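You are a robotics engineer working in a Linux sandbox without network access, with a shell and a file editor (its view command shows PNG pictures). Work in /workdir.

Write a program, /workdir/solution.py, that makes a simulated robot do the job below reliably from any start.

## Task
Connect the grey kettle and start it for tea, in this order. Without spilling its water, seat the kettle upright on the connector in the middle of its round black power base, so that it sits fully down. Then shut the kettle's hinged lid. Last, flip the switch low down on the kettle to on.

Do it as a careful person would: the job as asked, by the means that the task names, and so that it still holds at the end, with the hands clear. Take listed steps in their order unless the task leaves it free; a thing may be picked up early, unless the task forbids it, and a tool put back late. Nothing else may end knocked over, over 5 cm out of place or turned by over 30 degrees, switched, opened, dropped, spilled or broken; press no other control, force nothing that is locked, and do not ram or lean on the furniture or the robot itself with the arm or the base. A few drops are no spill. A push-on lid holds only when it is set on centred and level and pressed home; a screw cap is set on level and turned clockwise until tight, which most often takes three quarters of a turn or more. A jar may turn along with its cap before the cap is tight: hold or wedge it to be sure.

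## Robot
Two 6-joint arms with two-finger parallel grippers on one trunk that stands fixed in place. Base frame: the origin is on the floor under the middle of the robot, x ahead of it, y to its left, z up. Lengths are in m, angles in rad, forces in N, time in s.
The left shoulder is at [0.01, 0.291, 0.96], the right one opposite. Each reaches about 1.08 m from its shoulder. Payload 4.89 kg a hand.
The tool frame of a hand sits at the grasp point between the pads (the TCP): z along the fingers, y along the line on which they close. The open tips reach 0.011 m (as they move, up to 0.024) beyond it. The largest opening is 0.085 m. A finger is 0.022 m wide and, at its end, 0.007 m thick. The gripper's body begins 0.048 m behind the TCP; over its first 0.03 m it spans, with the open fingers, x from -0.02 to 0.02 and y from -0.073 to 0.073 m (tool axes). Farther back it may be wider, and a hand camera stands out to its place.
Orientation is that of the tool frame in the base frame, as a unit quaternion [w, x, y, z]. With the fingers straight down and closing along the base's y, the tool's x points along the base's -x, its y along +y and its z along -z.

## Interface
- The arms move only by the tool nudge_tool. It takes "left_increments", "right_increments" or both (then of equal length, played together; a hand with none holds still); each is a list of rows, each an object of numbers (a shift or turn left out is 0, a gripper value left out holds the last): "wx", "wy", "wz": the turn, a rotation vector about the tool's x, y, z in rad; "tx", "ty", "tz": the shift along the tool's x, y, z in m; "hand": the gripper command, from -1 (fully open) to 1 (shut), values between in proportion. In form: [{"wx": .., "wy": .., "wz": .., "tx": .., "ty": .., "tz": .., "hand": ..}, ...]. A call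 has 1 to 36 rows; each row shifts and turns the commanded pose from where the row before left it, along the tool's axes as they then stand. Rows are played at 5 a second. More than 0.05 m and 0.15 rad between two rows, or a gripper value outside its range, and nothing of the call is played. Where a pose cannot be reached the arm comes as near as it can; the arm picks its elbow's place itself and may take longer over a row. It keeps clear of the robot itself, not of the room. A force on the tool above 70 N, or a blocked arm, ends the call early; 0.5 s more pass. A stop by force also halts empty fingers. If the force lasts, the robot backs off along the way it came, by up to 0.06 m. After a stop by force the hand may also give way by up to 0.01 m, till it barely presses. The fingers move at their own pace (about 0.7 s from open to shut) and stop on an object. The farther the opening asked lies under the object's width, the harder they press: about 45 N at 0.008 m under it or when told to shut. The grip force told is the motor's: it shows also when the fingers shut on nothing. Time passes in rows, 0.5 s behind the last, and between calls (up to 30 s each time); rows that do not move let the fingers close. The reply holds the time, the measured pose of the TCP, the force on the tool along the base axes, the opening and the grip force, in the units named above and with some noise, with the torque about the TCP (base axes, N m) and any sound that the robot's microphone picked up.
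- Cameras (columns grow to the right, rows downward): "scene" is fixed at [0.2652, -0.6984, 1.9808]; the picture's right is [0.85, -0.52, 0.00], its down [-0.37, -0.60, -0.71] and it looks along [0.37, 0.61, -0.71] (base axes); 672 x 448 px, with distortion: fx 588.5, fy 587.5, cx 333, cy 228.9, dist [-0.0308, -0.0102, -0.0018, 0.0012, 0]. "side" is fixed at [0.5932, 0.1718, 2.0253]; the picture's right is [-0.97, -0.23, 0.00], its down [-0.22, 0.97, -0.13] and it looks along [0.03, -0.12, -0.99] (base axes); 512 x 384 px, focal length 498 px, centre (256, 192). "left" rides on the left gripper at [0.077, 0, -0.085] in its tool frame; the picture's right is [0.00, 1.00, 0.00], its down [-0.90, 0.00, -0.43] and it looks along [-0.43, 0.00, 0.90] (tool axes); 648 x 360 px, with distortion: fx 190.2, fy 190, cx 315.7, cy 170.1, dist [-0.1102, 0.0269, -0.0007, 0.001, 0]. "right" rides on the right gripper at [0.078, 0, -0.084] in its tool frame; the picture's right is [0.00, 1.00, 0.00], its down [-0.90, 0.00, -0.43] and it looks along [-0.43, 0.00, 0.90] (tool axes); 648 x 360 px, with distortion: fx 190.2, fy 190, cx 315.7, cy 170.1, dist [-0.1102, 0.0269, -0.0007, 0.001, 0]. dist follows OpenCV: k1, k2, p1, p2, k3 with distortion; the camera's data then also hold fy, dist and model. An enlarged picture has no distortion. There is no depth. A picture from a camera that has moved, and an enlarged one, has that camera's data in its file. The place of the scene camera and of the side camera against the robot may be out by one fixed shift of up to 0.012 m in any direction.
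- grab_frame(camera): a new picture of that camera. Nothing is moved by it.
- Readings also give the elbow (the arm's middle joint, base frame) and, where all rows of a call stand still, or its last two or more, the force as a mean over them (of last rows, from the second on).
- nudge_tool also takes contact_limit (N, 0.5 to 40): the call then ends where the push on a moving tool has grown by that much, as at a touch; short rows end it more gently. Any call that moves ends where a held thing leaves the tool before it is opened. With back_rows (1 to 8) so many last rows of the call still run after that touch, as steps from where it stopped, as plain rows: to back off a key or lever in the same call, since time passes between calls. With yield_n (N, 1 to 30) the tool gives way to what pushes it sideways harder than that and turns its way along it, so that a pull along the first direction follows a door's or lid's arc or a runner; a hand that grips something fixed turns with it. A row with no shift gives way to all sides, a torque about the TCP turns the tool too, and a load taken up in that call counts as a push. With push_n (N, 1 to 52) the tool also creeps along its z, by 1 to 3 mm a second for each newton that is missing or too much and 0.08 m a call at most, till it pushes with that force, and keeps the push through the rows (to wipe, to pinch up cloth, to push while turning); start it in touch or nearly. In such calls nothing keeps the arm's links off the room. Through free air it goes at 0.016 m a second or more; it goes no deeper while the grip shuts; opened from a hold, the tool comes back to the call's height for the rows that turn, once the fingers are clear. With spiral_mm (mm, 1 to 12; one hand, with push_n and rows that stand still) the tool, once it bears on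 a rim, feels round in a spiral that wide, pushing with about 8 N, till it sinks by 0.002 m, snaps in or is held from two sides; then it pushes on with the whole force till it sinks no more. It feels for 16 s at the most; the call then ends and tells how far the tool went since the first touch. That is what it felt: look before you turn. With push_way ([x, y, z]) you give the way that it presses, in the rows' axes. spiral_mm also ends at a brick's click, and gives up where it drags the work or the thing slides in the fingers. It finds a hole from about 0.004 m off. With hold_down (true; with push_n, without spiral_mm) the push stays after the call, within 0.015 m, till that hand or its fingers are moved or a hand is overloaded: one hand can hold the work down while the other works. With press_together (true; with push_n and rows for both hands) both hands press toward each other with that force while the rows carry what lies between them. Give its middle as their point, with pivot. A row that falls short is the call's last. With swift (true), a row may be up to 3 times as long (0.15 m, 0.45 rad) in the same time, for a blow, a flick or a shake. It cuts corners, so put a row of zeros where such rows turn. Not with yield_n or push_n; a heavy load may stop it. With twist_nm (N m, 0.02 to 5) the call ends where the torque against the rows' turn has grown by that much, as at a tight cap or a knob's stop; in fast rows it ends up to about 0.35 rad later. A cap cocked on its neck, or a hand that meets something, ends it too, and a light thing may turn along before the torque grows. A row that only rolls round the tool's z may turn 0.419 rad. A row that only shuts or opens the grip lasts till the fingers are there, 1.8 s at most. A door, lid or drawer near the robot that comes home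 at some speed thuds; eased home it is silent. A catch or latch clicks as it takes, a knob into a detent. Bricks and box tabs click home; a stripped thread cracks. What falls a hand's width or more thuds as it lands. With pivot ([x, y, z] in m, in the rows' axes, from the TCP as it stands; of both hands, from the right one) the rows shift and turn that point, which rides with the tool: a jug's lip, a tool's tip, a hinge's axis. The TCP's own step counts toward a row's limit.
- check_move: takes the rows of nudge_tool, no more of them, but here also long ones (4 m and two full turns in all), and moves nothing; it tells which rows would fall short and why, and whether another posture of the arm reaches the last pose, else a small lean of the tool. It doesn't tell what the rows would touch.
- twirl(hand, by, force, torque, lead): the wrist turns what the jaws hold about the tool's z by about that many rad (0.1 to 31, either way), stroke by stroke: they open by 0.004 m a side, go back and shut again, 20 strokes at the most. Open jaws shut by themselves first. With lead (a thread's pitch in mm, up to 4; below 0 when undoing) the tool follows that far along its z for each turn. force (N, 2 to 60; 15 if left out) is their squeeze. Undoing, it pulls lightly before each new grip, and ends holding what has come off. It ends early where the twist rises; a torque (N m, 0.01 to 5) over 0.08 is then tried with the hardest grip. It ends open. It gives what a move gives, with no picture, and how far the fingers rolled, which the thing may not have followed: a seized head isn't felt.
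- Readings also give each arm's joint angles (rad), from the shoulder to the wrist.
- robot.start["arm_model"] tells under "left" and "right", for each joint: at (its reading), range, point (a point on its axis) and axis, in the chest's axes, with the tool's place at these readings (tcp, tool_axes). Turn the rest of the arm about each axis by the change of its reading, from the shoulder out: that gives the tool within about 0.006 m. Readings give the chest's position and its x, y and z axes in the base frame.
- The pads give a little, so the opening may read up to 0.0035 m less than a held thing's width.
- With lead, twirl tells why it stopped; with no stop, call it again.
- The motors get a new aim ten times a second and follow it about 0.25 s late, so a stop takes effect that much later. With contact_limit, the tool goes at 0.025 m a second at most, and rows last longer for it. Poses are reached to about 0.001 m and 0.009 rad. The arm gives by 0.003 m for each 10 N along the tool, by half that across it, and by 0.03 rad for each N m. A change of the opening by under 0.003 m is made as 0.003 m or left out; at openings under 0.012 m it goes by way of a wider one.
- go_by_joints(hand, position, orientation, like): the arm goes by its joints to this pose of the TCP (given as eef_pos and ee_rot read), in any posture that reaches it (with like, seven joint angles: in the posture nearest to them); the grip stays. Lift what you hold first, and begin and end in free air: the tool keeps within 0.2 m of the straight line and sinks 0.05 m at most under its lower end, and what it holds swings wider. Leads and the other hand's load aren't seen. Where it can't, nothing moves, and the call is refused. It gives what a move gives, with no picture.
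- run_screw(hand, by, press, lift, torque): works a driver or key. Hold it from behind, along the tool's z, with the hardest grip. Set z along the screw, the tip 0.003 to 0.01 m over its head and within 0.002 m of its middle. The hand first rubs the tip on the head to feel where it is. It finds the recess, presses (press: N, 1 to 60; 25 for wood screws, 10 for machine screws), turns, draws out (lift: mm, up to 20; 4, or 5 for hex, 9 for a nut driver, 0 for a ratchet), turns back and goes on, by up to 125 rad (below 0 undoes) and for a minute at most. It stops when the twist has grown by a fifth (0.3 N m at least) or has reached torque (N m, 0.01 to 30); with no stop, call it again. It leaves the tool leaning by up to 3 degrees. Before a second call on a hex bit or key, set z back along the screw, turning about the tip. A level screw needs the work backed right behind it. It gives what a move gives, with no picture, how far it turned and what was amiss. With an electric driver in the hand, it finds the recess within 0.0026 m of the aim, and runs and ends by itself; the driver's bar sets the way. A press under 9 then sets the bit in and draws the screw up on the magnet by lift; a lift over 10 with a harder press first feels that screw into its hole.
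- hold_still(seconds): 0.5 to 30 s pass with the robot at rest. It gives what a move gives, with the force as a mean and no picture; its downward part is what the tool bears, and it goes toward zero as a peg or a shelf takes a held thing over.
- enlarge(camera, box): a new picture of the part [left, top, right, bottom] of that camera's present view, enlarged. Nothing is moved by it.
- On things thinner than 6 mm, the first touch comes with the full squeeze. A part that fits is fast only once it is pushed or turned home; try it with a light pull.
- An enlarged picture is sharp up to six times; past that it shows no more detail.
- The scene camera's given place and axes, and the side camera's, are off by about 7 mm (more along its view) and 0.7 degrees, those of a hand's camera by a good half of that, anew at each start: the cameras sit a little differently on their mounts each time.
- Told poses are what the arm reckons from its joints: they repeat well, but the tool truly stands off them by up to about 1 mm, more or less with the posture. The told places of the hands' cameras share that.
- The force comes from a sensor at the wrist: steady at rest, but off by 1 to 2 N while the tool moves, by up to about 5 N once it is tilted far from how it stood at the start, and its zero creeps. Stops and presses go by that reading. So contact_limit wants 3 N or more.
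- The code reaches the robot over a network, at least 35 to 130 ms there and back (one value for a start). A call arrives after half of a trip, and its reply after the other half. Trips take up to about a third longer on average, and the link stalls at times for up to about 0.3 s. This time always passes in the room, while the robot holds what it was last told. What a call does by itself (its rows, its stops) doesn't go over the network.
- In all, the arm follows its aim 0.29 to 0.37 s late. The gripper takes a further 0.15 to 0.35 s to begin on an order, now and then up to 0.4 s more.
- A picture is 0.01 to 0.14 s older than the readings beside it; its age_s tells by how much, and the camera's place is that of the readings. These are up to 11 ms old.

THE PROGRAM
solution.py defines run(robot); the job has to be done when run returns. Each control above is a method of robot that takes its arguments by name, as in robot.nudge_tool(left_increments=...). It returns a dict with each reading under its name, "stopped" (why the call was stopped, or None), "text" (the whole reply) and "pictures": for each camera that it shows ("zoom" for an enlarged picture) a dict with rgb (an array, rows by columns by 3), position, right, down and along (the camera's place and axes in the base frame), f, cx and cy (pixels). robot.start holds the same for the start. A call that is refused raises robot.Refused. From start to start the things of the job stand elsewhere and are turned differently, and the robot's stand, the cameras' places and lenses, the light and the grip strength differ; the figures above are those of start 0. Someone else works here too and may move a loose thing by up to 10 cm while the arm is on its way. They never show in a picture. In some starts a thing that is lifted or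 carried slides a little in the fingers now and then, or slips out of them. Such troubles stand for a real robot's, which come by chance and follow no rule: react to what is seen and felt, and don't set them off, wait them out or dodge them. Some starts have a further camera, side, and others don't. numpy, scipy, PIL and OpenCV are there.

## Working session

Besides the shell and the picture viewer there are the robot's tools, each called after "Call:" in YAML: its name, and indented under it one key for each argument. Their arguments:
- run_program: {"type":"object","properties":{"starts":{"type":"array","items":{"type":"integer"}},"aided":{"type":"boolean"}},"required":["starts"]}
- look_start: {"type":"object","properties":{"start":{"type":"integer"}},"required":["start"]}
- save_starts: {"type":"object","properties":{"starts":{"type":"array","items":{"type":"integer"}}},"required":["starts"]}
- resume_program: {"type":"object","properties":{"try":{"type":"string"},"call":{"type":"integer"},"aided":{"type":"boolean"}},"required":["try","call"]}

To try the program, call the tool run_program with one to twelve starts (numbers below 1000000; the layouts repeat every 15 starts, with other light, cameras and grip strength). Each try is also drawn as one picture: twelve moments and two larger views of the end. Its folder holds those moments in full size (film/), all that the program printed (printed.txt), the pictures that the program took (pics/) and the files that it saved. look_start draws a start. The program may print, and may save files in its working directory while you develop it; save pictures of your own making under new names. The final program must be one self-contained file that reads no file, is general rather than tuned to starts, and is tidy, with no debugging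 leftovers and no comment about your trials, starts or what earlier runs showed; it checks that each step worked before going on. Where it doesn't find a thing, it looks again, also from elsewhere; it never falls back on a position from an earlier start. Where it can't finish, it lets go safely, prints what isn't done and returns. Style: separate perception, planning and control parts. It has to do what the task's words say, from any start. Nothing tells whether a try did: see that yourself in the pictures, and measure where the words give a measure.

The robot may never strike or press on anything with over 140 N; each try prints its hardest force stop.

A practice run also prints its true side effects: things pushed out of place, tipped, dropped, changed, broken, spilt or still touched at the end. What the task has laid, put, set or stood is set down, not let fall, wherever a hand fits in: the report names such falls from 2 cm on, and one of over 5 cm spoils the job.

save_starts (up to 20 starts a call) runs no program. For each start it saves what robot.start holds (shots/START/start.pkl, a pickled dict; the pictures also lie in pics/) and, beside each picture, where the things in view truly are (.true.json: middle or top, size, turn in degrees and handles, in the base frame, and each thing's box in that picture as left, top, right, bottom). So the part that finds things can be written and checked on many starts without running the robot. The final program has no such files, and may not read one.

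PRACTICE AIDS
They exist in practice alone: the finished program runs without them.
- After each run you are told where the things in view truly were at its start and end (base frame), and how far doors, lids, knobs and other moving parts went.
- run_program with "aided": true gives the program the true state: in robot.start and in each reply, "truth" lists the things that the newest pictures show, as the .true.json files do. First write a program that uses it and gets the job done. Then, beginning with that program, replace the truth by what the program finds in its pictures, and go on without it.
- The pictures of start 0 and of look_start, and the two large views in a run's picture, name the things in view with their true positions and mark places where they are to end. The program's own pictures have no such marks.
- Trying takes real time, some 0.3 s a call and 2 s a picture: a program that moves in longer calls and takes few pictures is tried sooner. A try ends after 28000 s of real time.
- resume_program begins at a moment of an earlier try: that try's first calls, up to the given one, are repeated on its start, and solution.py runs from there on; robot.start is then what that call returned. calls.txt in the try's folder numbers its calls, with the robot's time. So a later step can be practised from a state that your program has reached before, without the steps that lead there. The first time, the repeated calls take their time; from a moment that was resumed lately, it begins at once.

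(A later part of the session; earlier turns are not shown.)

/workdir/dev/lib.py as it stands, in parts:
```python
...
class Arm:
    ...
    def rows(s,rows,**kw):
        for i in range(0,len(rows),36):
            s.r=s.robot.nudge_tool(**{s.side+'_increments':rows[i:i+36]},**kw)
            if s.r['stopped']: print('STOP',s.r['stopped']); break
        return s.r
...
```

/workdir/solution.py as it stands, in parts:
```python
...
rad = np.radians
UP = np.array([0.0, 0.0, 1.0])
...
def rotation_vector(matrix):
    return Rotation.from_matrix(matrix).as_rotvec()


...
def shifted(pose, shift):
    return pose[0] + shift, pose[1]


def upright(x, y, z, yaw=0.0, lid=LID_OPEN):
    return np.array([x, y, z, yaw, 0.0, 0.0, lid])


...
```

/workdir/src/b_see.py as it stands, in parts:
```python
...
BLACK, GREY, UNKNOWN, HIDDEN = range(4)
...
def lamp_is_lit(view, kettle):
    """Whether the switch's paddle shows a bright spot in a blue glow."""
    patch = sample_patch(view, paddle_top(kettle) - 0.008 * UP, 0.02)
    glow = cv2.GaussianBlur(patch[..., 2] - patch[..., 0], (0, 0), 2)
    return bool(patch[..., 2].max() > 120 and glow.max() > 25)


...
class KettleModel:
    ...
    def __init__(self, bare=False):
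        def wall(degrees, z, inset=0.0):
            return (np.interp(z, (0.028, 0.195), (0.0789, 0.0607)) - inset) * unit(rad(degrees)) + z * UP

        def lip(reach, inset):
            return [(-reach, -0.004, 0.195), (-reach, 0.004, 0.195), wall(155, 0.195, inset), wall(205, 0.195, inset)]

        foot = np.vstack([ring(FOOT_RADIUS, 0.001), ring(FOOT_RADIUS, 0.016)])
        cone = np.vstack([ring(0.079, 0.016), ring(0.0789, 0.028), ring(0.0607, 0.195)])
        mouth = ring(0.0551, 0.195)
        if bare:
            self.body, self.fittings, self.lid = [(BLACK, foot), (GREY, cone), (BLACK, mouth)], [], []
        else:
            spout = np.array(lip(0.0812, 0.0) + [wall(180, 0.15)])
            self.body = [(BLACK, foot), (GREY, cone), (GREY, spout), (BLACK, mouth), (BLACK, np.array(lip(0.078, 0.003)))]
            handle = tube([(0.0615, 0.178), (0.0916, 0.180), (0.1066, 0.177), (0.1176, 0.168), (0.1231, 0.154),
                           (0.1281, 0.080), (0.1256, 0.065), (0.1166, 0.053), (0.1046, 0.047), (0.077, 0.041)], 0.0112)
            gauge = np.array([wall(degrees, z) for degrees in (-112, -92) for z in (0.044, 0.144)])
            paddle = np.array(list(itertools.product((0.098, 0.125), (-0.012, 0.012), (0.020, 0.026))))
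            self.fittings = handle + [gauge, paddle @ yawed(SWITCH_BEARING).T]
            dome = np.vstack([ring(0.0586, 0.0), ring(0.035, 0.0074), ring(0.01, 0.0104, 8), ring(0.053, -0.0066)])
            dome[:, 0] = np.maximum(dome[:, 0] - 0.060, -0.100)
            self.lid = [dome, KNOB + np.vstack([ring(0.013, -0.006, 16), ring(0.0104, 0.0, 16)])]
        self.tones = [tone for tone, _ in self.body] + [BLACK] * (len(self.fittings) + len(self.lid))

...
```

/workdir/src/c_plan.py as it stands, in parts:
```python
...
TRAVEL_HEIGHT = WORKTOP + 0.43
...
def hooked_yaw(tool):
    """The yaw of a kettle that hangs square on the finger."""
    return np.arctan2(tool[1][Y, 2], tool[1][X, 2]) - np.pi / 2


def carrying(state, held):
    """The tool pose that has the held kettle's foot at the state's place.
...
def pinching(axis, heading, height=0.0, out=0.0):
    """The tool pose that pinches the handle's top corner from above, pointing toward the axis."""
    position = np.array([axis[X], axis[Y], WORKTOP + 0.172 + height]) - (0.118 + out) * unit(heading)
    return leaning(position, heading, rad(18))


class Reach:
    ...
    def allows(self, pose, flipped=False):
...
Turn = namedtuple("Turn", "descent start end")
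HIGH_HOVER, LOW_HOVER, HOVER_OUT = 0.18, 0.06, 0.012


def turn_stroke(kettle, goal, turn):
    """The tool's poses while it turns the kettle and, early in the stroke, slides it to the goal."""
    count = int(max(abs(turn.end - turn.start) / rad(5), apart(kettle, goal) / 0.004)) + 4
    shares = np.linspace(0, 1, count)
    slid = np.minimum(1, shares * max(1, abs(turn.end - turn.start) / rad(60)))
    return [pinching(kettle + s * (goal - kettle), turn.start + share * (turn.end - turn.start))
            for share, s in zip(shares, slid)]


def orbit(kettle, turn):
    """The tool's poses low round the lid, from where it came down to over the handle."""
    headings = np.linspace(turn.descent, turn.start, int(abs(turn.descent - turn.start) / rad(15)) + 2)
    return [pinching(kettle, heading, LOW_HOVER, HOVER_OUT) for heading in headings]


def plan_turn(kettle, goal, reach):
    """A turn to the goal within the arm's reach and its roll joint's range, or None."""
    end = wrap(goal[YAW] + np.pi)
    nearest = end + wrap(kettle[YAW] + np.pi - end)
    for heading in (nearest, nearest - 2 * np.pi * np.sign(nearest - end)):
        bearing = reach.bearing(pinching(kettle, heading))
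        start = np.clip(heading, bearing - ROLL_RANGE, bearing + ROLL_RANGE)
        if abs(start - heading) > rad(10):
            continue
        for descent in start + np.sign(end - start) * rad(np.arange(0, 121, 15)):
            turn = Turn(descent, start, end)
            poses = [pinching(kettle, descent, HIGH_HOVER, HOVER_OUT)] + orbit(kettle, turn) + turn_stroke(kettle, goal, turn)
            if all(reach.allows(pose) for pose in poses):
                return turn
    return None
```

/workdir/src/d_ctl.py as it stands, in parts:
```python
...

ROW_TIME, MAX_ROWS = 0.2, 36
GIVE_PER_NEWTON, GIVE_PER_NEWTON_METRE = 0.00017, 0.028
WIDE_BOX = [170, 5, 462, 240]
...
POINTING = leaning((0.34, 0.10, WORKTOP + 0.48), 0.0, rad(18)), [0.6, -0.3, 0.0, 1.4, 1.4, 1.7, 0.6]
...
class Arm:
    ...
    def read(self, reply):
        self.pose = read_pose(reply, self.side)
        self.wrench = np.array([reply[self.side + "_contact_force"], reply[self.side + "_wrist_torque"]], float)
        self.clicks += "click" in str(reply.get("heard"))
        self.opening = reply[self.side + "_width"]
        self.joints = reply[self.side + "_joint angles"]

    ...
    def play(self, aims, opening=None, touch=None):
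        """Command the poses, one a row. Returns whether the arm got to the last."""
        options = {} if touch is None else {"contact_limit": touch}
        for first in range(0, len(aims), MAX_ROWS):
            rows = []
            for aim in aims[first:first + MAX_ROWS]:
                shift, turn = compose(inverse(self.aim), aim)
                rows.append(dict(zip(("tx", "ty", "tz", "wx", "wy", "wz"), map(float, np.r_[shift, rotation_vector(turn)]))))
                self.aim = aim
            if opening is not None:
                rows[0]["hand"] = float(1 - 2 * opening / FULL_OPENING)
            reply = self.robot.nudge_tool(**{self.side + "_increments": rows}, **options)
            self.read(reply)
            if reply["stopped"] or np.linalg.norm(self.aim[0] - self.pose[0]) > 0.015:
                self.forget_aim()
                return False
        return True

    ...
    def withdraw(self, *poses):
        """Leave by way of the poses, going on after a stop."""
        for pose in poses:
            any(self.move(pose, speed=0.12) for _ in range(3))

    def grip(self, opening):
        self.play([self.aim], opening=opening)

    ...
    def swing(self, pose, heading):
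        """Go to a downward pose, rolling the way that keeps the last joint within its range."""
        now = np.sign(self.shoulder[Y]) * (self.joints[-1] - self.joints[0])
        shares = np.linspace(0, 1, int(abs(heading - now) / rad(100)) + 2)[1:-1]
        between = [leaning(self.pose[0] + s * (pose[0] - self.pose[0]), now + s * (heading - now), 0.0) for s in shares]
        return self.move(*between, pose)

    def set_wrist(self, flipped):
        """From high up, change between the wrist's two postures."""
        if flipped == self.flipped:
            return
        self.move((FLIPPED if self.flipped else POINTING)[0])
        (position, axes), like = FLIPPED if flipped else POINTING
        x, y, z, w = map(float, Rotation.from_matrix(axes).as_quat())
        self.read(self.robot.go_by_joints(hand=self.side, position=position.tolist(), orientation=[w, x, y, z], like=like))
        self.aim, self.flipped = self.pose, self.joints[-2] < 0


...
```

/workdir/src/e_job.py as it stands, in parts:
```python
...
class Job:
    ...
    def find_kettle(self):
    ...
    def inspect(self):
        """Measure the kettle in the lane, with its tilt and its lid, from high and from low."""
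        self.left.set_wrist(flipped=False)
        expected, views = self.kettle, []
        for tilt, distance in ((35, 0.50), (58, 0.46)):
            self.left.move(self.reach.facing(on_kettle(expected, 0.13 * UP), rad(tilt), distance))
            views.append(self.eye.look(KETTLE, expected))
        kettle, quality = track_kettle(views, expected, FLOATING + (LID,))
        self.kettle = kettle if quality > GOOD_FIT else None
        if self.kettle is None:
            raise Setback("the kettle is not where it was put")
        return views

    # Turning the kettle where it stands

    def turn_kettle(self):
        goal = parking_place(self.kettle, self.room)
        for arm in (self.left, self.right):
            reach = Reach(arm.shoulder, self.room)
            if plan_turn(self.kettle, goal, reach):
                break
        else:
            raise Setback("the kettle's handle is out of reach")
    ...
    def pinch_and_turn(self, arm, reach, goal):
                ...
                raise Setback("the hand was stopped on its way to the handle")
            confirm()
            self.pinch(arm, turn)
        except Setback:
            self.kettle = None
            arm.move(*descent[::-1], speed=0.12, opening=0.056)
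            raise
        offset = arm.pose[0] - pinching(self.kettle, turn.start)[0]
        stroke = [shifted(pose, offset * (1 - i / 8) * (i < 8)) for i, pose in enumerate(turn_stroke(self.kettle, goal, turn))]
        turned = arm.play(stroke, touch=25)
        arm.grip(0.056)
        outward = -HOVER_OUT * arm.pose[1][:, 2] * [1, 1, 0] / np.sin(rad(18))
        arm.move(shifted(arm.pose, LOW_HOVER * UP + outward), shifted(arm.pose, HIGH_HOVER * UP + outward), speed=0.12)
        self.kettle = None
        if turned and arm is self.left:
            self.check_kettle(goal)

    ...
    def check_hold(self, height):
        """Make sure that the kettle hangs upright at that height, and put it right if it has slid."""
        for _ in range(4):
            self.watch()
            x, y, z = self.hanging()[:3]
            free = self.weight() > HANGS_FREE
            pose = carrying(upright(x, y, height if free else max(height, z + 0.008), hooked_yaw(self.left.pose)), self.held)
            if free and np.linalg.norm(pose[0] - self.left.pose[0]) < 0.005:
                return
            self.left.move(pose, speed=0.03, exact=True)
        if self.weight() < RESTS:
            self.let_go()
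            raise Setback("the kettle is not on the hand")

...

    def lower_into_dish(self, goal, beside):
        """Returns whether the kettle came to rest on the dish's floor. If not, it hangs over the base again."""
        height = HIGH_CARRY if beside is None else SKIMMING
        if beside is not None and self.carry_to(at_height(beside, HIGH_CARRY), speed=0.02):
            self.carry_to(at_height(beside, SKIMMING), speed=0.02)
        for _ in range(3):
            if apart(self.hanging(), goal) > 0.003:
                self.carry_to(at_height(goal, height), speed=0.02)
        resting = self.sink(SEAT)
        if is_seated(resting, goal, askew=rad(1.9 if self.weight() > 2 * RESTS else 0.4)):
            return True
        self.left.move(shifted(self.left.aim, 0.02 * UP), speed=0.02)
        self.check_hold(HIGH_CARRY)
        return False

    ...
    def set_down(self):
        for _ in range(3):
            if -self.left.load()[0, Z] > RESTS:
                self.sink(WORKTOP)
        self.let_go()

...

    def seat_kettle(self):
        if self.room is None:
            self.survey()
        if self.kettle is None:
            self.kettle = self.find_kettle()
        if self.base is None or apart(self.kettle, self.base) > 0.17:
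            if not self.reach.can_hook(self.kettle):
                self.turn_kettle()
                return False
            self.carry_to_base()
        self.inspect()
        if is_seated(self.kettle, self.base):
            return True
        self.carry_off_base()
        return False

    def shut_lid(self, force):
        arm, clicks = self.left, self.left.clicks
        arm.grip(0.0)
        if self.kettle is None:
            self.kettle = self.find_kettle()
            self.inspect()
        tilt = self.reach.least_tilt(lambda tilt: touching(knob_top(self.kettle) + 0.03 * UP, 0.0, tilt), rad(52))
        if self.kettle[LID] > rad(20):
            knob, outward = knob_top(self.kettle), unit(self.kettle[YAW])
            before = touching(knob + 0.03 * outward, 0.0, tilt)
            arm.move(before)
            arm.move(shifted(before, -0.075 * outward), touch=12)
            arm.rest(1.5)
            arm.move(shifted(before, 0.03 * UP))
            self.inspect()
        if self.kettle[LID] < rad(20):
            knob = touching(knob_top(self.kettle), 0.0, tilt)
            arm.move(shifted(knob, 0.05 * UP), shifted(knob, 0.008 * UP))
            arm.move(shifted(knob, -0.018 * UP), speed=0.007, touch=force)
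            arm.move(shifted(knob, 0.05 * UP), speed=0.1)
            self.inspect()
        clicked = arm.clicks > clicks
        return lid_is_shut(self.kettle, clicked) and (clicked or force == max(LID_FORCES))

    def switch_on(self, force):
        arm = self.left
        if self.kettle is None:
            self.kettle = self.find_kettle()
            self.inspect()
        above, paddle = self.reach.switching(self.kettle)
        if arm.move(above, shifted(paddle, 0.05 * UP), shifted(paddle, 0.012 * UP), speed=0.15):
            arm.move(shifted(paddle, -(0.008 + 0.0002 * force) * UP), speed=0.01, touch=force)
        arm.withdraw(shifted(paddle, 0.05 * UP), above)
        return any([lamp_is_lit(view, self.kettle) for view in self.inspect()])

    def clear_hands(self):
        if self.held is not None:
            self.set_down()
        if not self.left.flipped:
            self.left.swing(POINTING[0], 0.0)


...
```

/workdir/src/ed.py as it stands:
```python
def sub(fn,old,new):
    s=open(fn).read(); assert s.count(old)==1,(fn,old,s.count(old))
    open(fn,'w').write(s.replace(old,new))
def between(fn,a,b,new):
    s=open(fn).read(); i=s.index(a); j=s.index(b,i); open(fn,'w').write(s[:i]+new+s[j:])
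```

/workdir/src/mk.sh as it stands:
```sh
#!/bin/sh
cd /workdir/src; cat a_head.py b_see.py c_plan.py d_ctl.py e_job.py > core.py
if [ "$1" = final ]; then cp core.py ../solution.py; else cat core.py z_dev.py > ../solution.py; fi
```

```bash
cd /workdir/src && python3 - <<'EOF'
from ed import *
sub('b_see.py','''            self.body = [(BLACK, foot), (GREY, cone), (GREY, spout), (BLACK, mouth), (BLACK, np.array(lip(0.078, 0.003)))]
''','''            channel = np.array(lip(0.078, 0.003))
            self.body = [(BLACK, foot), (GREY, cone), (GREY, spout), (BLACK, mouth), (BLACK, channel)]
''')
sub('c_plan.py','''            poses = [pinching(kettle, descent, HIGH_HOVER, HOVER_OUT)] + orbit(kettle, turn) + turn_stroke(kettle, goal, turn)
            if all(reach.allows(pose) for pose in poses):
''','''            hover = pinching(kettle, descent, HIGH_HOVER, HOVER_OUT)
            if all(map(reach.allows, [hover] + orbit(kettle, turn) + turn_stroke(kettle, goal, turn))):
''')
sub('c_plan.py','''    slid = np.minimum(1, shares * max(1, abs(turn.end - turn.start) / rad(60)))
    return [pinching(kettle + s * (goal - kettle), turn.start + share * (turn.end - turn.start))
            for share, s in zip(shares, slid)]
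''','''    slides = np.minimum(1, shares * max(1, abs(turn.end - turn.start) / rad(60)))
    return [pinching(kettle + slide * (goal - kettle), turn.start + share * (turn.end - turn.start))
            for share, slide in zip(shares, slides)]
''')
sub('d_ctl.py','''                rows.append(dict(zip(("tx", "ty", "tz", "wx", "wy", "wz"), map(float, np.r_[shift, rotation_vector(turn)]))))
''','''                rows.append(dict(zip(ROW_KEYS, map(float, np.r_[shift, rotation_vector(turn)]))))
''')
sub('d_ctl.py','''ROW_TIME, MAX_ROWS = 0.2, 36
''','''ROW_TIME, MAX_ROWS, ROW_KEYS = 0.2, 36, ("tx", "ty", "tz", "wx", "wy", "wz")
''')
sub('d_ctl.py','''        self.read(self.robot.go_by_joints(hand=self.side, position=position.tolist(), orientation=[w, x, y, z], like=like))
''','''        reply = self.robot.go_by_joints(hand=self.side, position=position.tolist(), orientation=[w, x, y, z], like=like)
        self.read(reply)
''')
sub('e_job.py','''        stroke = [shifted(pose, offset * (1 - i / 8) * (i < 8)) for i, pose in enumerate(turn_stroke(self.kettle, goal, turn))]
        turned = arm.play(stroke, touch=25)
        arm.grip(0.056)
''','''        stroke = turn_stroke(self.kettle, goal, turn)
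        turned = arm.play([shifted(pose, offset * max(0, 1 - i / 8)) for i, pose in enumerate(stroke)], touch=25)
        arm.grip(0.056)
''')
sub('e_job.py','''            pose = carrying(upright(x, y, height if free else max(height, z + 0.008), hooked_yaw(self.left.pose)), self.held)
''','''            z = height if free else max(height, z + 0.008)
            pose = carrying(upright(x, y, z, hooked_yaw(self.left.pose)), self.held)
''')
s=open('e_job.py').read().replace('0.056','CLEAR_OF_HANDLE'); open('e_job.py','w').write(s)
sub('c_plan.py','''HIGH_HOVER, LOW_HOVER, HOVER_OUT = 0.18, 0.06, 0.012
''','''HIGH_HOVER, LOW_HOVER, HOVER_OUT = 0.18, 0.06, 0.012
CLEAR_OF_HANDLE = 0.056  # the fingers' opening before and after the pinch
''')
sub('e_job.py','''        if self.held is not None:
            self.set_down()
        if not self.left.flipped:
            self.left.swing(POINTING[0], 0.0)
''','''        """Let go of the kettle, if it is still held, and take the left hand up and away."""
        arm = self.left
        if self.held is not None:
            self.set_down()
        if not arm.flipped:
            arm.grip(CLEAR_OF_HANDLE)
            arm.withdraw(shifted(arm.pose, max(TRAVEL_HEIGHT - arm.pose[0][Z], 0.0) * UP))
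            arm.swing(POINTING[0], 0.0)
''')
# one helper for the repeated "find it again" lines, and short docstrings for the steps
s=open('e_job.py').read()
old='''        if self.kettle is None:
            self.kettle = self.find_kettle()
            self.inspect()
'''
assert s.count(old)==2
s=s.replace(old,'''        self.find_again_if_lost()
''')
open('e_job.py','w').write(s)
sub('e_job.py','''    # Turning the kettle where it stands
''','''    def find_again_if_lost(self):
        if self.kettle is None:
            self.kettle = self.find_kettle()
            self.inspect()

    # Turning the kettle where it stands
''')
sub('e_job.py','''    def shut_lid(self, force):
''','''    def shut_lid(self, force):
        """Nudge the open lid over so that it falls, then press its knob till the catch takes."""
''')
sub('e_job.py','''    def switch_on(self, force):
''','''    def switch_on(self, force):
        """Press the paddle down and look for its lamp."""
''')
sub('e_job.py','''    def seat_kettle(self):
''','''    def seat_kettle(self):
        """Do the next thing that is needed: turn the kettle, carry it to the base, or take it off to try anew."""
''')
sub('e_job.py','''    def lower_into_dish(self, goal, beside):
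        """Returns whether the kettle came to rest on the dish's floor. If not, it hangs over the base again."""
''','''    def lower_into_dish(self, goal, beside):
        """Lower the kettle, straight or by way of a state beside the goal.

        Returns whether it came to rest on the dish's floor. If not, it hangs over the base again."""
''')
sub('e_job.py','''any([lamp_is_lit(view, self.kettle) for view in self.inspect()])''','''any(lamp_is_lit(view, self.kettle) for view in self.inspect())''')
EOF
./mk.sh final; cd /workdir; python3 -c "
import solution
print([(i+1,len(l)) for i,l in enumerate(open('solution.py').read().split('\n')) if len(l)>120])"; grep -n -i -E "truth|open\(|pickle|debug|start [0-9]|trial[^)/ ]|earlier" solution.py; sed -n '/    # The three steps/,$p' solution.py; md5sum solution.py
```

```text
[]
    # The three steps; each returns whether its result was seen, and is repeated if it was not

    def seat_kettle(self):
        """Do the next thing that is needed: turn the kettle, carry it to the base, or take it off to try anew."""
        if self.room is None:
            self.survey()
        if self.kettle is None:
            self.kettle = self.find_kettle()
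        if self.base is None or apart(self.kettle, self.base) > 0.17:
            if not self.reach.can_hook(self.kettle):
                self.turn_kettle()
                return False
            self.carry_to_base()
        self.inspect()
        if is_seated(self.kettle, self.base):
            return True
        self.carry_off_base()
        return False

    def shut_lid(self, force):
        """Nudge the open lid over so that it falls, then press its knob till the catch takes."""
        arm, clicks = self.left, self.left.clicks
        arm.grip(0.0)
        self.find_again_if_lost()
        tilt = self.reach.least_tilt(lambda tilt: touching(knob_top(self.kettle) + 0.03 * UP, 0.0, tilt), rad(52))
        if self.kettle[LID] > rad(20):
            knob, outward = knob_top(self.kettle), unit(self.kettle[YAW])
            before = touching(knob + 0.03 * outward, 0.0, tilt)
            arm.move(before)
            arm.move(shifted(before, -0.075 * outward), touch=12)
            arm.rest(1.5)
            arm.move(shifted(before, 0.03 * UP))
            self.inspect()
        if self.kettle[LID] < rad(20):
            knob = touching(knob_top(self.kettle), 0.0, tilt)
            arm.move(shifted(knob, 0.05 * UP), shifted(knob, 0.008 * UP))
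            arm.move(shifted(knob, -0.018 * UP), speed=0.007, touch=force)
            arm.move(shifted(knob, 0.05 * UP), speed=0.1)
            self.inspect()
        clicked = arm.clicks > clicks
        return lid_is_shut(self.kettle, clicked) and (clicked or force == max(LID_FORCES))

    def switch_on(self, force):
        """Press the paddle down and look for its lamp."""
        arm = self.left
        self.find_again_if_lost()
        above, paddle = self.reach.switching(self.kettle)
        if arm.move(above, shifted(paddle, 0.05 * UP), shifted(paddle, 0.012 * UP), speed=0.15):
            arm.move(shifted(paddle, -(0.008 + 0.0002 * force) * UP), speed=0.01, touch=force)
        arm.withdraw(shifted(paddle, 0.05 * UP), above)
        return any(lamp_is_lit(view, self.kettle) for view in self.inspect())

    def clear_hands(self):
        """Let go of the kettle, if it is still held, and take the left hand up and away."""
        arm = self.left
        if self.held is not None:
            self.set_down()
        if not arm.flipped:
            arm.grip(CLEAR_OF_HANDLE)
            arm.withdraw(shifted(arm.pose, max(TRAVEL_HEIGHT - arm.pose[0][Z], 0.0) * UP))
            arm.swing(POINTING[0], 0.0)


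def attempt(tries):
    """Run the tries in turn till one reports success."""
    for one_try in tries:
        try:
            if one_try():
                return True
        except Setback as setback:
            print("Setback:", setback)
    return False


def run(robot):
    job = Job(robot)
    steps = [("seat the kettle on its base", [job.seat_kettle] * 12),
             ("shut the lid", [lambda force=force: job.shut_lid(force) for force in LID_FORCES]),
             ("switch the kettle on", [lambda force=force: job.switch_on(force) for force in SWITCH_FORCES])]
    try:
        try:
            while steps and attempt(steps[0][1]):
                steps.pop(0)
        except Exception as trouble:  # whatever it was, the kettle is still to be set down safely
            print("Giving up:", repr(trouble))
        job.clear_hands()
    except (Stuck, robot.Refused) as trouble:
        print("The hand is not clear:", trouble)
    print("Not done: " + "; ".join(name for name, _ in steps) if steps else "The kettle is seated, shut and on.")
14e88b2ff09804dcc754825013b8272c  solution.py
```

Call:
run_program:
  starts: [300,301,302,303,304,305,306,307,308,309,310,311]
  aided: false

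```text
start 300: the program ran to its end; ended at 527 s after 331 calls; force stops 0; side effects: none; picture: runs/034_start300/film.png
truly, at the start (base frame, m): kettle middle [0.604, -0.012, 0.998], turned 163.0 degrees; kettle base middle [0.974, 0.189, 0.911], turned 50.0 degrees; kettle lid middle [0.583, -0.006, 1.156], turned to 82.0 degrees (shut 0.0, open 82.0); kettle switch middle [0.609, 0.087, 0.922], turned to 0.0 degrees (shut 0.0, open 14.0)
truly, at the end (base frame, m): kettle middle [0.957, 0.173, 1.014], turned -139.0 degrees; kettle base middle [0.982, 0.193, 0.911], turned 42.0 degrees; kettle lid middle [0.978, 0.19, 1.115], turned to -0.0 degrees (shut 0.0, open 82.0); kettle switch middle [0.877, 0.23, 0.929], turned to 14.0 degrees (shut 0.0, open 14.0)
truly, parts that move: kettle lid turns from 0 (shut) to 82 (open) degrees: 82 at the start, -0 to 82 on the way, -0 at the end; kettle switch turns from 0 (shut) to 14 (open) degrees: 0 at the start, 0 to 14 on the way, 14 at the end; sandwich press lid turns from 0 (shut) to 100 (open) degrees: -0 at the start, -0 to -0 on the way, -0 at the end; kitchen scale tare button slides from 0 (shut) to 2 (open) mm: -0 at the start, -0 to -0 on the way, -0 at the end; top drawer slides from 0 (shut) to 475 (open) mm: 0 at the start, 0 to 0 on the way, 0 at the end; sandwich press switch turns from -7 (shut) to 7 (open) degrees: -7 at the start, -7 to -7 on the way, -7 at the end; toaster lever slides from 0 (shut) to 76 (open) mm: -0 at the start, -0 to -0 on the way, -0 at the end; toaster browning dial turns from 0 (shut) to 250 (open) degrees: 100 at the start, 100 to 100 on the way, 100 at the end
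Setback: the kettle is not on the hand
The kettle is seated, shut and on.

start 301: the program ran to its end; ended at 317 s after 171 calls; force stops 0; side effects: none; picture: runs/034_start301/film.png
truly, at the start (base frame, m): kettle middle [0.494, 0.09, 0.998], turned 8.0 degrees; kettle base middle [0.987, 0.232, 0.911], turned -108.0 degrees; kettle lid middle [0.516, 0.094, 1.156], turned to 82.0 degrees (shut 0.0, open 82.0); kettle switch middle [0.531, -0.002, 0.922], turned to 0.0 degrees (shut 0.0, open 14.0)
truly, at the end (base frame, m): kettle middle [0.965, 0.205, 1.014], turned -129.0 degrees; kettle base middle [0.987, 0.232, 0.911], turned -108.0 degrees; kettle lid middle [0.983, 0.227, 1.115], turned to -0.0 degrees (shut 0.0, open 82.0); kettle switch middle [0.876, 0.247, 0.929], turned to 14.0 degrees (shut 0.0, open 14.0)
truly, parts that move: kettle lid turns from 0 (shut) to 82 (open) degrees: 82 at the start, -0 to 82 on the way, -0 at the end; kettle switch turns from 0 (shut) to 14 (open) degrees: 0 at the start, 0 to 14 on the way, 14 at the end; toaster lever slides from 0 (shut) to 76 (open) mm: -0 at the start, -0 to -0 on the way, -0 at the end; sandwich press lid turns from 0 (shut) to 100 (open) degrees: -0 at the start, -0 to -0 on the way, -0 at the end; sandwich press switch turns from -7 (shut) to 7 (open) degrees: -7 at the start, -7 to -7 on the way, -7 at the end; toaster browning dial turns from 0 (shut) to 250 (open) degrees: 100 at the start, 100 to 100 on the way, 100 at the end; top drawer slides from 0 (shut) to 475 (open) mm: 0 at the start, 0 to 0 on the way, 0 at the end; toaster cancel button slides from 0 (shut) to 2 (open) mm: -0 at the start, -0 to -0 on the way, -0 at the end
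The kettle is seated, shut and on.

start 302: the program ran to its end; ended at 288 s after 164 calls; force stops 0; side effects: none; picture: runs/034_start302/film.png
truly, at the start (base frame, m): kettle middle [0.579, 0.176, 0.998], turned -19.0 degrees; kettle base middle [0.925, 0.19, 0.911], turned 64.0 degrees; kettle lid middle [0.6, 0.17, 1.156], turned to 82.0 degrees (shut 0.0, open 82.0); kettle switch middle [0.569, 0.077, 0.922], turned to 0.0 degrees (shut 0.0, open 14.0)
truly, at the end (base frame, m): kettle middle [0.899, 0.171, 1.014], turned -152.0 degrees; kettle base middle [0.925, 0.19, 0.911], turned 64.0 degrees; kettle lid middle [0.924, 0.184, 1.115], turned to -0.0 degrees (shut 0.0, open 82.0); kettle switch middle [0.833, 0.244, 0.929], turned to 14.0 degrees (shut 0.0, open 14.0)
truly, parts that move: kettle lid turns from 0 (shut) to 82 (open) degrees: 82 at the start, -0 to 82 on the way, -0 at the end; kettle switch turns from 0 (shut) to 14 (open) degrees: 0 at the start, 0 to 14 on the way, 14 at the end; toaster lever slides from 0 (shut) to 76 (open) mm: -0 at the start, -0 to -0 on the way, -0 at the end; sandwich press lid turns from 0 (shut) to 100 (open) degrees: -0 at the start, -0 to -0 on the way, -0 at the end; sandwich press switch turns from -7 (shut) to 7 (open) degrees: -7 at the start, -7 to -7 on the way, -7 at the end; toaster browning dial turns from 0 (shut) to 250 (open) degrees: 100 at the start, 100 to 100 on the way, 100 at the end; toaster cancel button slides from 0 (shut) to 2 (open) mm: -0 at the start, -0 to -0 on the way, -0 at the end
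The kettle is seated, shut and on.

start 303: the program ran to its end; ended at 268 s after 159 calls; force stops 0; side effects: none; picture: runs/034_start303/film.png
truly, at the start (base frame, m): kettle middle [0.514, 0.128, 0.998], turned -25.0 degrees; kettle base middle [0.769, 0.212, 0.911], turned -96.0 degrees; kettle lid middle [0.534, 0.119, 1.156], turned to 82.0 degrees (shut 0.0, open 82.0); kettle switch middle [0.494, 0.03, 0.922], turned to 0.0 degrees (shut 0.0, open 14.0)
truly, at the end (base frame, m): kettle middle [0.745, 0.192, 1.014], turned -138.0 degrees; kettle base middle [0.769, 0.212, 0.911], turned -96.0 degrees; kettle lid middle [0.766, 0.211, 1.115], turned to -0.0 degrees (shut 0.0, open 82.0); kettle switch middle [0.663, 0.247, 0.929], turned to 14.0 degrees (shut 0.0, open 14.0)
truly, parts that move: kettle lid turns from 0 (shut) to 82 (open) degrees: 82 at the start, -0 to 82 on the way, -0 at the end; kettle switch turns from 0 (shut) to 14 (open) degrees: 0 at the start, 0 to 14 on the way, 14 at the end; toaster lever slides from 0 (shut) to 76 (open) mm: -0 at the start, -0 to -0 on the way, -0 at the end; sandwich press lid turns from 0 (shut) to 100 (open) degrees: -0 at the start, -0 to -0 on the way, -0 at the end; sandwich press switch turns from -7 (shut) to 7 (open) degrees: -7 at the start, -7 to -7 on the way, -7 at the end; toaster browning dial turns from 0 (shut) to 250 (open) degrees: 100 at the start, 100 to 100 on the way, 100 at the end; top drawer slides from 0 (shut) to 475 (open) mm: 0 at the start, 0 to 0 on the way, 0 at the end; toaster cancel button slides from 0 (shut) to 2 (open) mm: -0 at the start, -0 to -0 on the way, -0 at the end
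The kettle is seated, shut and on.

start 304: the program ran to its end; ended at 291 s after 168 calls; force stops 0; side effects: none; picture: runs/034_start304/film.png
truly, at the start (base frame, m): kettle middle [0.482, 0.145, 0.998], turned -53.0 degrees; kettle base middle [0.935, 0.232, 0.911], turned 69.0 degrees; kettle lid middle [0.496, 0.128, 1.156], turned to 82.0 degrees (shut 0.0, open 82.0); kettle switch middle [0.42, 0.067, 0.922], turned to 0.0 degrees (shut 0.0, open 14.0)
truly, at the end (base frame, m): kettle middle [0.918, 0.208, 1.014], turned -128.0 degrees; kettle base middle [0.935, 0.232, 0.911], turned 69.0 degrees; kettle lid middle [0.936, 0.229, 1.115], turned to -0.0 degrees (shut 0.0, open 82.0); kettle switch middle [0.829, 0.248, 0.929], turned to 14.0 degrees (shut 0.0, open 14.0)
truly, parts that move: kettle lid turns from 0 (shut) to 82 (open) degrees: 82 at the start, -0 to 82 on the way, -0 at the end; kettle switch turns from 0 (shut) to 14 (open) degrees: 0 at the start, 0 to 14 on the way, 14 at the end; toaster lever slides from 0 (shut) to 76 (open) mm: -0 at the start, -0 to -0 on the way, -0 at the end; sandwich press lid turns from 0 (shut) to 100 (open) degrees: -0 at the start, -0 to -0 on the way, -0 at the end; sandwich press switch turns from -7 (shut) to 7 (open) degrees: -7 at the start, -7 to -7 on the way, -7 at the end; toaster browning dial turns from 0 (shut) to 250 (open) degrees: 100 at the start, 100 to 100 on the way, 100 at the end; toaster cancel button slides from 0 (shut) to 2 (open) mm: -0 at the start, -0 to -0 on the way, -0 at the end
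The kettle is seated, shut and on.

start 305: the program ran to its end; ended at 295 s after 164 calls; force stops 0; side effects: none; picture: runs/034_start305/film.png
truly, at the start (base frame, m): kettle middle [0.438, 0.077, 0.998], turned 120.0 degrees; kettle base middle [0.87, 0.305, 0.911], turned -180.0 degrees; kettle lid middle [0.427, 0.096, 1.156], turned to 82.0 degrees (shut 0.0, open 82.0); kettle switch middle [0.51, 0.146, 0.922], turned to 0.0 degrees (shut 0.0, open 14.0); toaster browning dial middle [0.652, 0.5, 0.938], turned to 100.0 degrees (shut 0.0, open 250.0)
truly, at the end (base frame, m): kettle middle [0.855, 0.278, 1.014], turned -123.0 degrees; kettle base middle [0.87, 0.305, 0.911], turned -180.0 degrees; kettle lid middle [0.871, 0.302, 1.115], turned to -0.0 degrees (shut 0.0, open 82.0); kettle switch middle [0.762, 0.311, 0.929], turned to 14.0 degrees (shut 0.0, open 14.0)
truly, parts that move: kettle lid turns from 0 (shut) to 82 (open) degrees: 82 at the start, -0 to 82 on the way, -0 at the end; kettle switch turns from 0 (shut) to 14 (open) degrees: 0 at the start, 0 to 14 on the way, 14 at the end; toaster browning dial turns from 0 (shut) to 250 (open) degrees: 100 at the start, 100 to 100 on the way, 100 at the end; sandwich press lid turns from 0 (shut) to 100 (open) degrees: -0 at the start, -0 to -0 on the way, -0 at the end; sandwich press switch turns from -7 (shut) to 7 (open) degrees: -7 at the start, -7 to -7 on the way, -7 at the end; top drawer slides from 0 (shut) to 475 (open) mm: 0 at the start, 0 to 0 on the way, 0 at the end; toaster lever slides from 0 (shut) to 76 (open) mm: -0 at the start, -0 to -0 on the way, -0 at the end; kitchen scale tare button slides from 0 (shut) to 2 (open) mm: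 -0 at the start, -0 to -0 on the way, -0 at the end
The kettle is seated, shut and on.

start 306: the program ran to its end; ended at 286 s after 163 calls; force stops 0; side effects: none; picture: runs/034_start306/film.png
truly, at the start (base frame, m): kettle middle [0.489, 0.04, 0.998], turned -38.0 degrees; kettle base middle [0.867, 0.251, 0.911], turned -116.0 degrees; kettle lid middle [0.506, 0.027, 1.156], turned to 82.0 degrees (shut 0.0, open 82.0); kettle switch middle [0.449, -0.051, 0.922], turned to 0.0 degrees (shut 0.0, open 14.0)
truly, at the end (base frame, m): kettle middle [0.851, 0.226, 1.014], turned -126.0 degrees; kettle base middle [0.867, 0.251, 0.911], turned -116.0 degrees; kettle lid middle [0.868, 0.248, 1.115], turned to -0.0 degrees (shut 0.0, open 82.0); kettle switch middle [0.76, 0.263, 0.929], turned to 14.0 degrees (shut 0.0, open 14.0)
truly, parts that move: kettle lid turns from 0 (shut) to 82 (open) degrees: 82 at the start, -0 to 82 on the way, -0 at the end; kettle switch turns from 0 (shut) to 14 (open) degrees: 0 at the start, 0 to 14 on the way, 14 at the end; toaster lever slides from 0 (shut) to 76 (open) mm: -0 at the start, -0 to -0 on the way, -0 at the end; sandwich press switch turns from -7 (shut) to 7 (open) degrees: -7 at the start, -7 to -7 on the way, -7 at the end; sandwich press lid turns from 0 (shut) to 100 (open) degrees: -0 at the start, -0 to -0 on the way, -0 at the end; top drawer slides from 0 (shut) to 475 (open) mm: 0 at the start, 0 to 0 on the way, 0 at the end; toaster browning dial turns from 0 (shut) to 250 (open) degrees: 100 at the start, 100 to 100 on the way, 100 at the end; toaster cancel button slides from 0 (shut) to 2 (open) mm: -0 at the start, -0 to -0 on the way, -0 at the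 end
The kettle is seated, shut and on.

start 307: the program ran to its end; ended at 315 s after 204 calls; force stops 0; side effects: none; picture: runs/034_start307/film.png
truly, at the start (base frame, m): kettle middle [0.475, 0.04, 0.998], turned -86.0 degrees; kettle base middle [0.95, 0.255, 0.911], turned 96.0 degrees; kettle lid middle [0.477, 0.018, 1.156], turned to 82.0 degrees (shut 0.0, open 82.0); kettle switch middle [0.38, 0.009, 0.922], turned to 0.0 degrees (shut 0.0, open 14.0)
truly, at the end (base frame, m): kettle middle [0.93, 0.231, 1.014], turned -142.0 degrees; kettle base middle [0.955, 0.256, 0.911], turned 93.0 degrees; kettle lid middle [0.952, 0.248, 1.115], turned to -0.0 degrees (shut 0.0, open 82.0); kettle switch middle [0.852, 0.291, 0.929], turned to 13.6 degrees (shut 0.0, open 14.0)
truly, parts that move: kettle lid turns from 0 (shut) to 82 (open) degrees: 82 at the start, -0 to 82 on the way, -0 at the end; kettle switch turns from 0 (shut) to 14 (open) degrees: 0 at the start, 0 to 13.6 on the way, 13.6 at the end; toaster lever slides from 0 (shut) to 76 (open) mm: -0 at the start, -0 to -0 on the way, -0 at the end; sandwich press switch turns from -7 (shut) to 7 (open) degrees: -7 at the start, -7 to -7 on the way, -7 at the end; sandwich press lid turns from 0 (shut) to 100 (open) degrees: -0 at the start, -0 to -0 on the way, -0 at the end; top drawer slides from 0 (shut) to 475 (open) mm: 0 at the start, 0 to 0 on the way, 0 at the end; toaster browning dial turns from 0 (shut) to 250 (open) degrees: 100 at the start, 100 to 100 on the way, 100 at the end; kitchen scale tare button slides from 0 (shut) to 2 (open) mm: -0 at the start, -0 to -0 on the way, -0 at the end
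The kettle is seated, shut and on.

start 308: the program ran to its end; ended at 307 s after 180 calls; force stops 0; side effects: none; picture: runs/034_start308/film.png
truly, at the start (base frame, m): kettle middle [0.558, -0.051, 0.998], turned 130.0 degrees; kettle base middle [1.004, 0.243, 0.911], turned -36.0 degrees; kettle lid middle [0.543, -0.034, 1.156], turned to 82.0 degrees (shut 0.0, open 82.0); kettle switch middle [0.617, 0.029, 0.922], turned to 0.0 degrees (shut 0.0, open 14.0)
truly, at the end (base frame, m): kettle middle [0.99, 0.215, 1.014], turned -125.0 degrees; kettle base middle [1.004, 0.243, 0.911], turned -36.0 degrees; kettle lid middle [1.007, 0.238, 1.115], turned to -0.0 degrees (shut 0.0, open 82.0); kettle switch middle [0.899, 0.251, 0.929], turned to 14.0 degrees (shut 0.0, open 14.0)
truly, parts that move: kettle lid turns from 0 (shut) to 82 (open) degrees: 82 at the start, -0 to 82 on the way, -0 at the end; kettle switch turns from 0 (shut) to 14 (open) degrees: 0 at the start, 0 to 14 on the way, 14 at the end; sandwich press switch turns from -7 (shut) to 7 (open) degrees: -7 at the start, -7 to -7 on the way, -7 at the end; sandwich press lid turns from 0 (shut) to 100 (open) degrees: -0 at the start, -0 to -0 on the way, -0 at the end; kitchen scale tare button slides from 0 (shut) to 2 (open) mm: -0 at the start, -0 to -0 on the way, -0 at the end; top drawer slides from 0 (shut) to 475 (open) mm: 0 at the start, 0 to 0 on the way, 0 at the end; toaster lever slides from 0 (shut) to 76 (open) mm: -0 at the start, -0 to -0 on the way, -0 at the end; toaster browning dial turns from 0 (shut) to 250 (open) degrees: 100 at the start, 100 to 100 on the way, 100 at the end
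The kettle is seated, shut and on.

start 309: the program ran to its end; ended at 300 s after 169 calls; force stops 0; side effects: none; picture: runs/034_start309/film.png
truly, at the start (base frame, m): kettle middle [0.577, 0.149, 0.998], turned 97.0 degrees; kettle base middle [0.84, 0.261, 0.911], turned 4.0 degrees; kettle lid middle [0.574, 0.171, 1.156], turned to 82.0 degrees (shut 0.0, open 82.0); kettle switch middle [0.671, 0.184, 0.922], turned to 0.0 degrees (shut 0.0, open 14.0)
truly, at the end (base frame, m): kettle middle [0.822, 0.236, 1.014], turned -132.0 degrees; kettle base middle [0.84, 0.261, 0.911], turned 4.0 degrees; kettle lid middle [0.842, 0.256, 1.115], turned to -0.0 degrees (shut 0.0, open 82.0); kettle switch middle [0.736, 0.283, 0.929], turned to 14.0 degrees (shut 0.0, open 14.0)
truly, parts that move: kettle lid turns from 0 (shut) to 82 (open) degrees: 82 at the start, -0 to 82 on the way, -0 at the end; kettle switch turns from 0 (shut) to 14 (open) degrees: 0 at the start, 0 to 14 on the way, 14 at the end; toaster lever slides from 0 (shut) to 76 (open) mm: -0 at the start, -0 to -0 on the way, -0 at the end; toaster browning dial turns from 0 (shut) to 250 (open) degrees: 100 at the start, 100 to 100 on the way, 100 at the end; sandwich press lid turns from 0 (shut) to 100 (open) degrees: -0 at the start, -0 to -0 on the way, -0 at the end; toaster cancel button slides from 0 (shut) to 2 (open) mm: -0 at the start, -0 to -0 on the way, -0 at the end; sandwich press switch turns from -7 (shut) to 7 (open) degrees: -7 at the start, -7 to -7 on the way, -7 at the end; top drawer slides from 0 (shut) to 475 (open) mm: 0 at the start, 0 to 0 on the way, 0 at the end
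The kettle is seated, shut and on.

start 310: the program ran to its end; ended at 313 s after 196 calls; force stops 0; side effects: none; picture: runs/034_start310/film.png
truly, at the start (base frame, m): kettle middle [0.59, 0.108, 0.998], turned 110.0 degrees; kettle base middle [0.969, 0.219, 0.911], turned 83.0 degrees; kettle lid middle [0.582, 0.129, 1.156], turned to 82.0 degrees (shut 0.0, open 82.0); kettle switch middle [0.673, 0.164, 0.922], turned to 0.0 degrees (shut 0.0, open 14.0)
truly, at the end (base frame, m): kettle middle [0.95, 0.195, 1.014], turned -135.0 degrees; kettle base middle [0.975, 0.221, 0.911], turned 79.0 degrees; kettle lid middle [0.97, 0.214, 1.115], turned to -0.0 degrees (shut 0.0, open 82.0); kettle switch middle [0.866, 0.247, 0.929], turned to 14.0 degrees (shut 0.0, open 14.0)
truly, parts that move: kettle lid turns from 0 (shut) to 82 (open) degrees: 82 at the start, -0 to 82 on the way, -0 at the end; kettle switch turns from 0 (shut) to 14 (open) degrees: 0 at the start, 0 to 14 on the way, 14 at the end; toaster lever slides from 0 (shut) to 76 (open) mm: -0 at the start, -0 to -0 on the way, -0 at the end; toaster browning dial turns from 0 (shut) to 250 (open) degrees: 100 at the start, 100 to 100 on the way, 100 at the end; sandwich press lid turns from 0 (shut) to 100 (open) degrees: -0 at the start, -0 to -0 on the way, -0 at the end; top drawer slides from 0 (shut) to 475 (open) mm: 0 at the start, 0 to 0 on the way, 0 at the end; sandwich press switch turns from -7 (shut) to 7 (open) degrees: -7 at the start, -7 to -7 on the way, -7 at the end; kitchen scale tare button slides from 0 (shut) to 2 (open) mm: -0 at the start, -0 to -0 on the way, -0 at the end
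The kettle is seated, shut and on.

start 311: the program ran to its end; ended at 270 s after 159 calls; force stops 0; side effects: none; picture: runs/034_start311/film.png
truly, at the start (base frame, m): kettle middle [0.484, 0.008, 0.998], turned 179.0 degrees; kettle base middle [0.74, 0.217, 0.911], turned -94.0 degrees; kettle lid middle [0.462, 0.007, 1.156], turned to 82.0 degrees (shut 0.0, open 82.0); kettle switch middle [0.462, 0.105, 0.922], turned to 0.0 degrees (shut 0.0, open 14.0)
truly, at the end (base frame, m): kettle middle [0.717, 0.198, 1.014], turned -136.0 degrees; kettle base middle [0.74, 0.217, 0.911], turned -94.0 degrees; kettle lid middle [0.738, 0.217, 1.115], turned to -0.0 degrees (shut 0.0, open 82.0); kettle switch middle [0.634, 0.251, 0.929], turned to 14.0 degrees (shut 0.0, open 14.0)
truly, parts that move: kettle lid turns from 0 (shut) to 82 (open) degrees: 82 at the start, -0 to 82 on the way, -0 at the end; kettle switch turns from 0 (shut) to 14 (open) degrees: 0 at the start, 0 to 14 on the way, 14 at the end; toaster lever slides from 0 (shut) to 76 (open) mm: -0 at the start, -0 to -0 on the way, -0 at the end; sandwich press lid turns from 0 (shut) to 100 (open) degrees: -0 at the start, -0 to -0 on the way, -0 at the end; sandwich press switch turns from -7 (shut) to 7 (open) degrees: -7 at the start, -7 to -7 on the way, -7 at the end; top drawer slides from 0 (shut) to 475 (open) mm: 0 at the start, 0 to 0 on the way, 0 at the end; kitchen scale tare button slides from 0 (shut) to 2 (open) mm: -0 at the start, -0 to -0 on the way, -0 at the end; toaster browning dial turns from 0 (shut) to 250 (open) degrees: 100 at the start, 100 to 100 on the way, 100 at the end
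The kettle is seated, shut and on.
```

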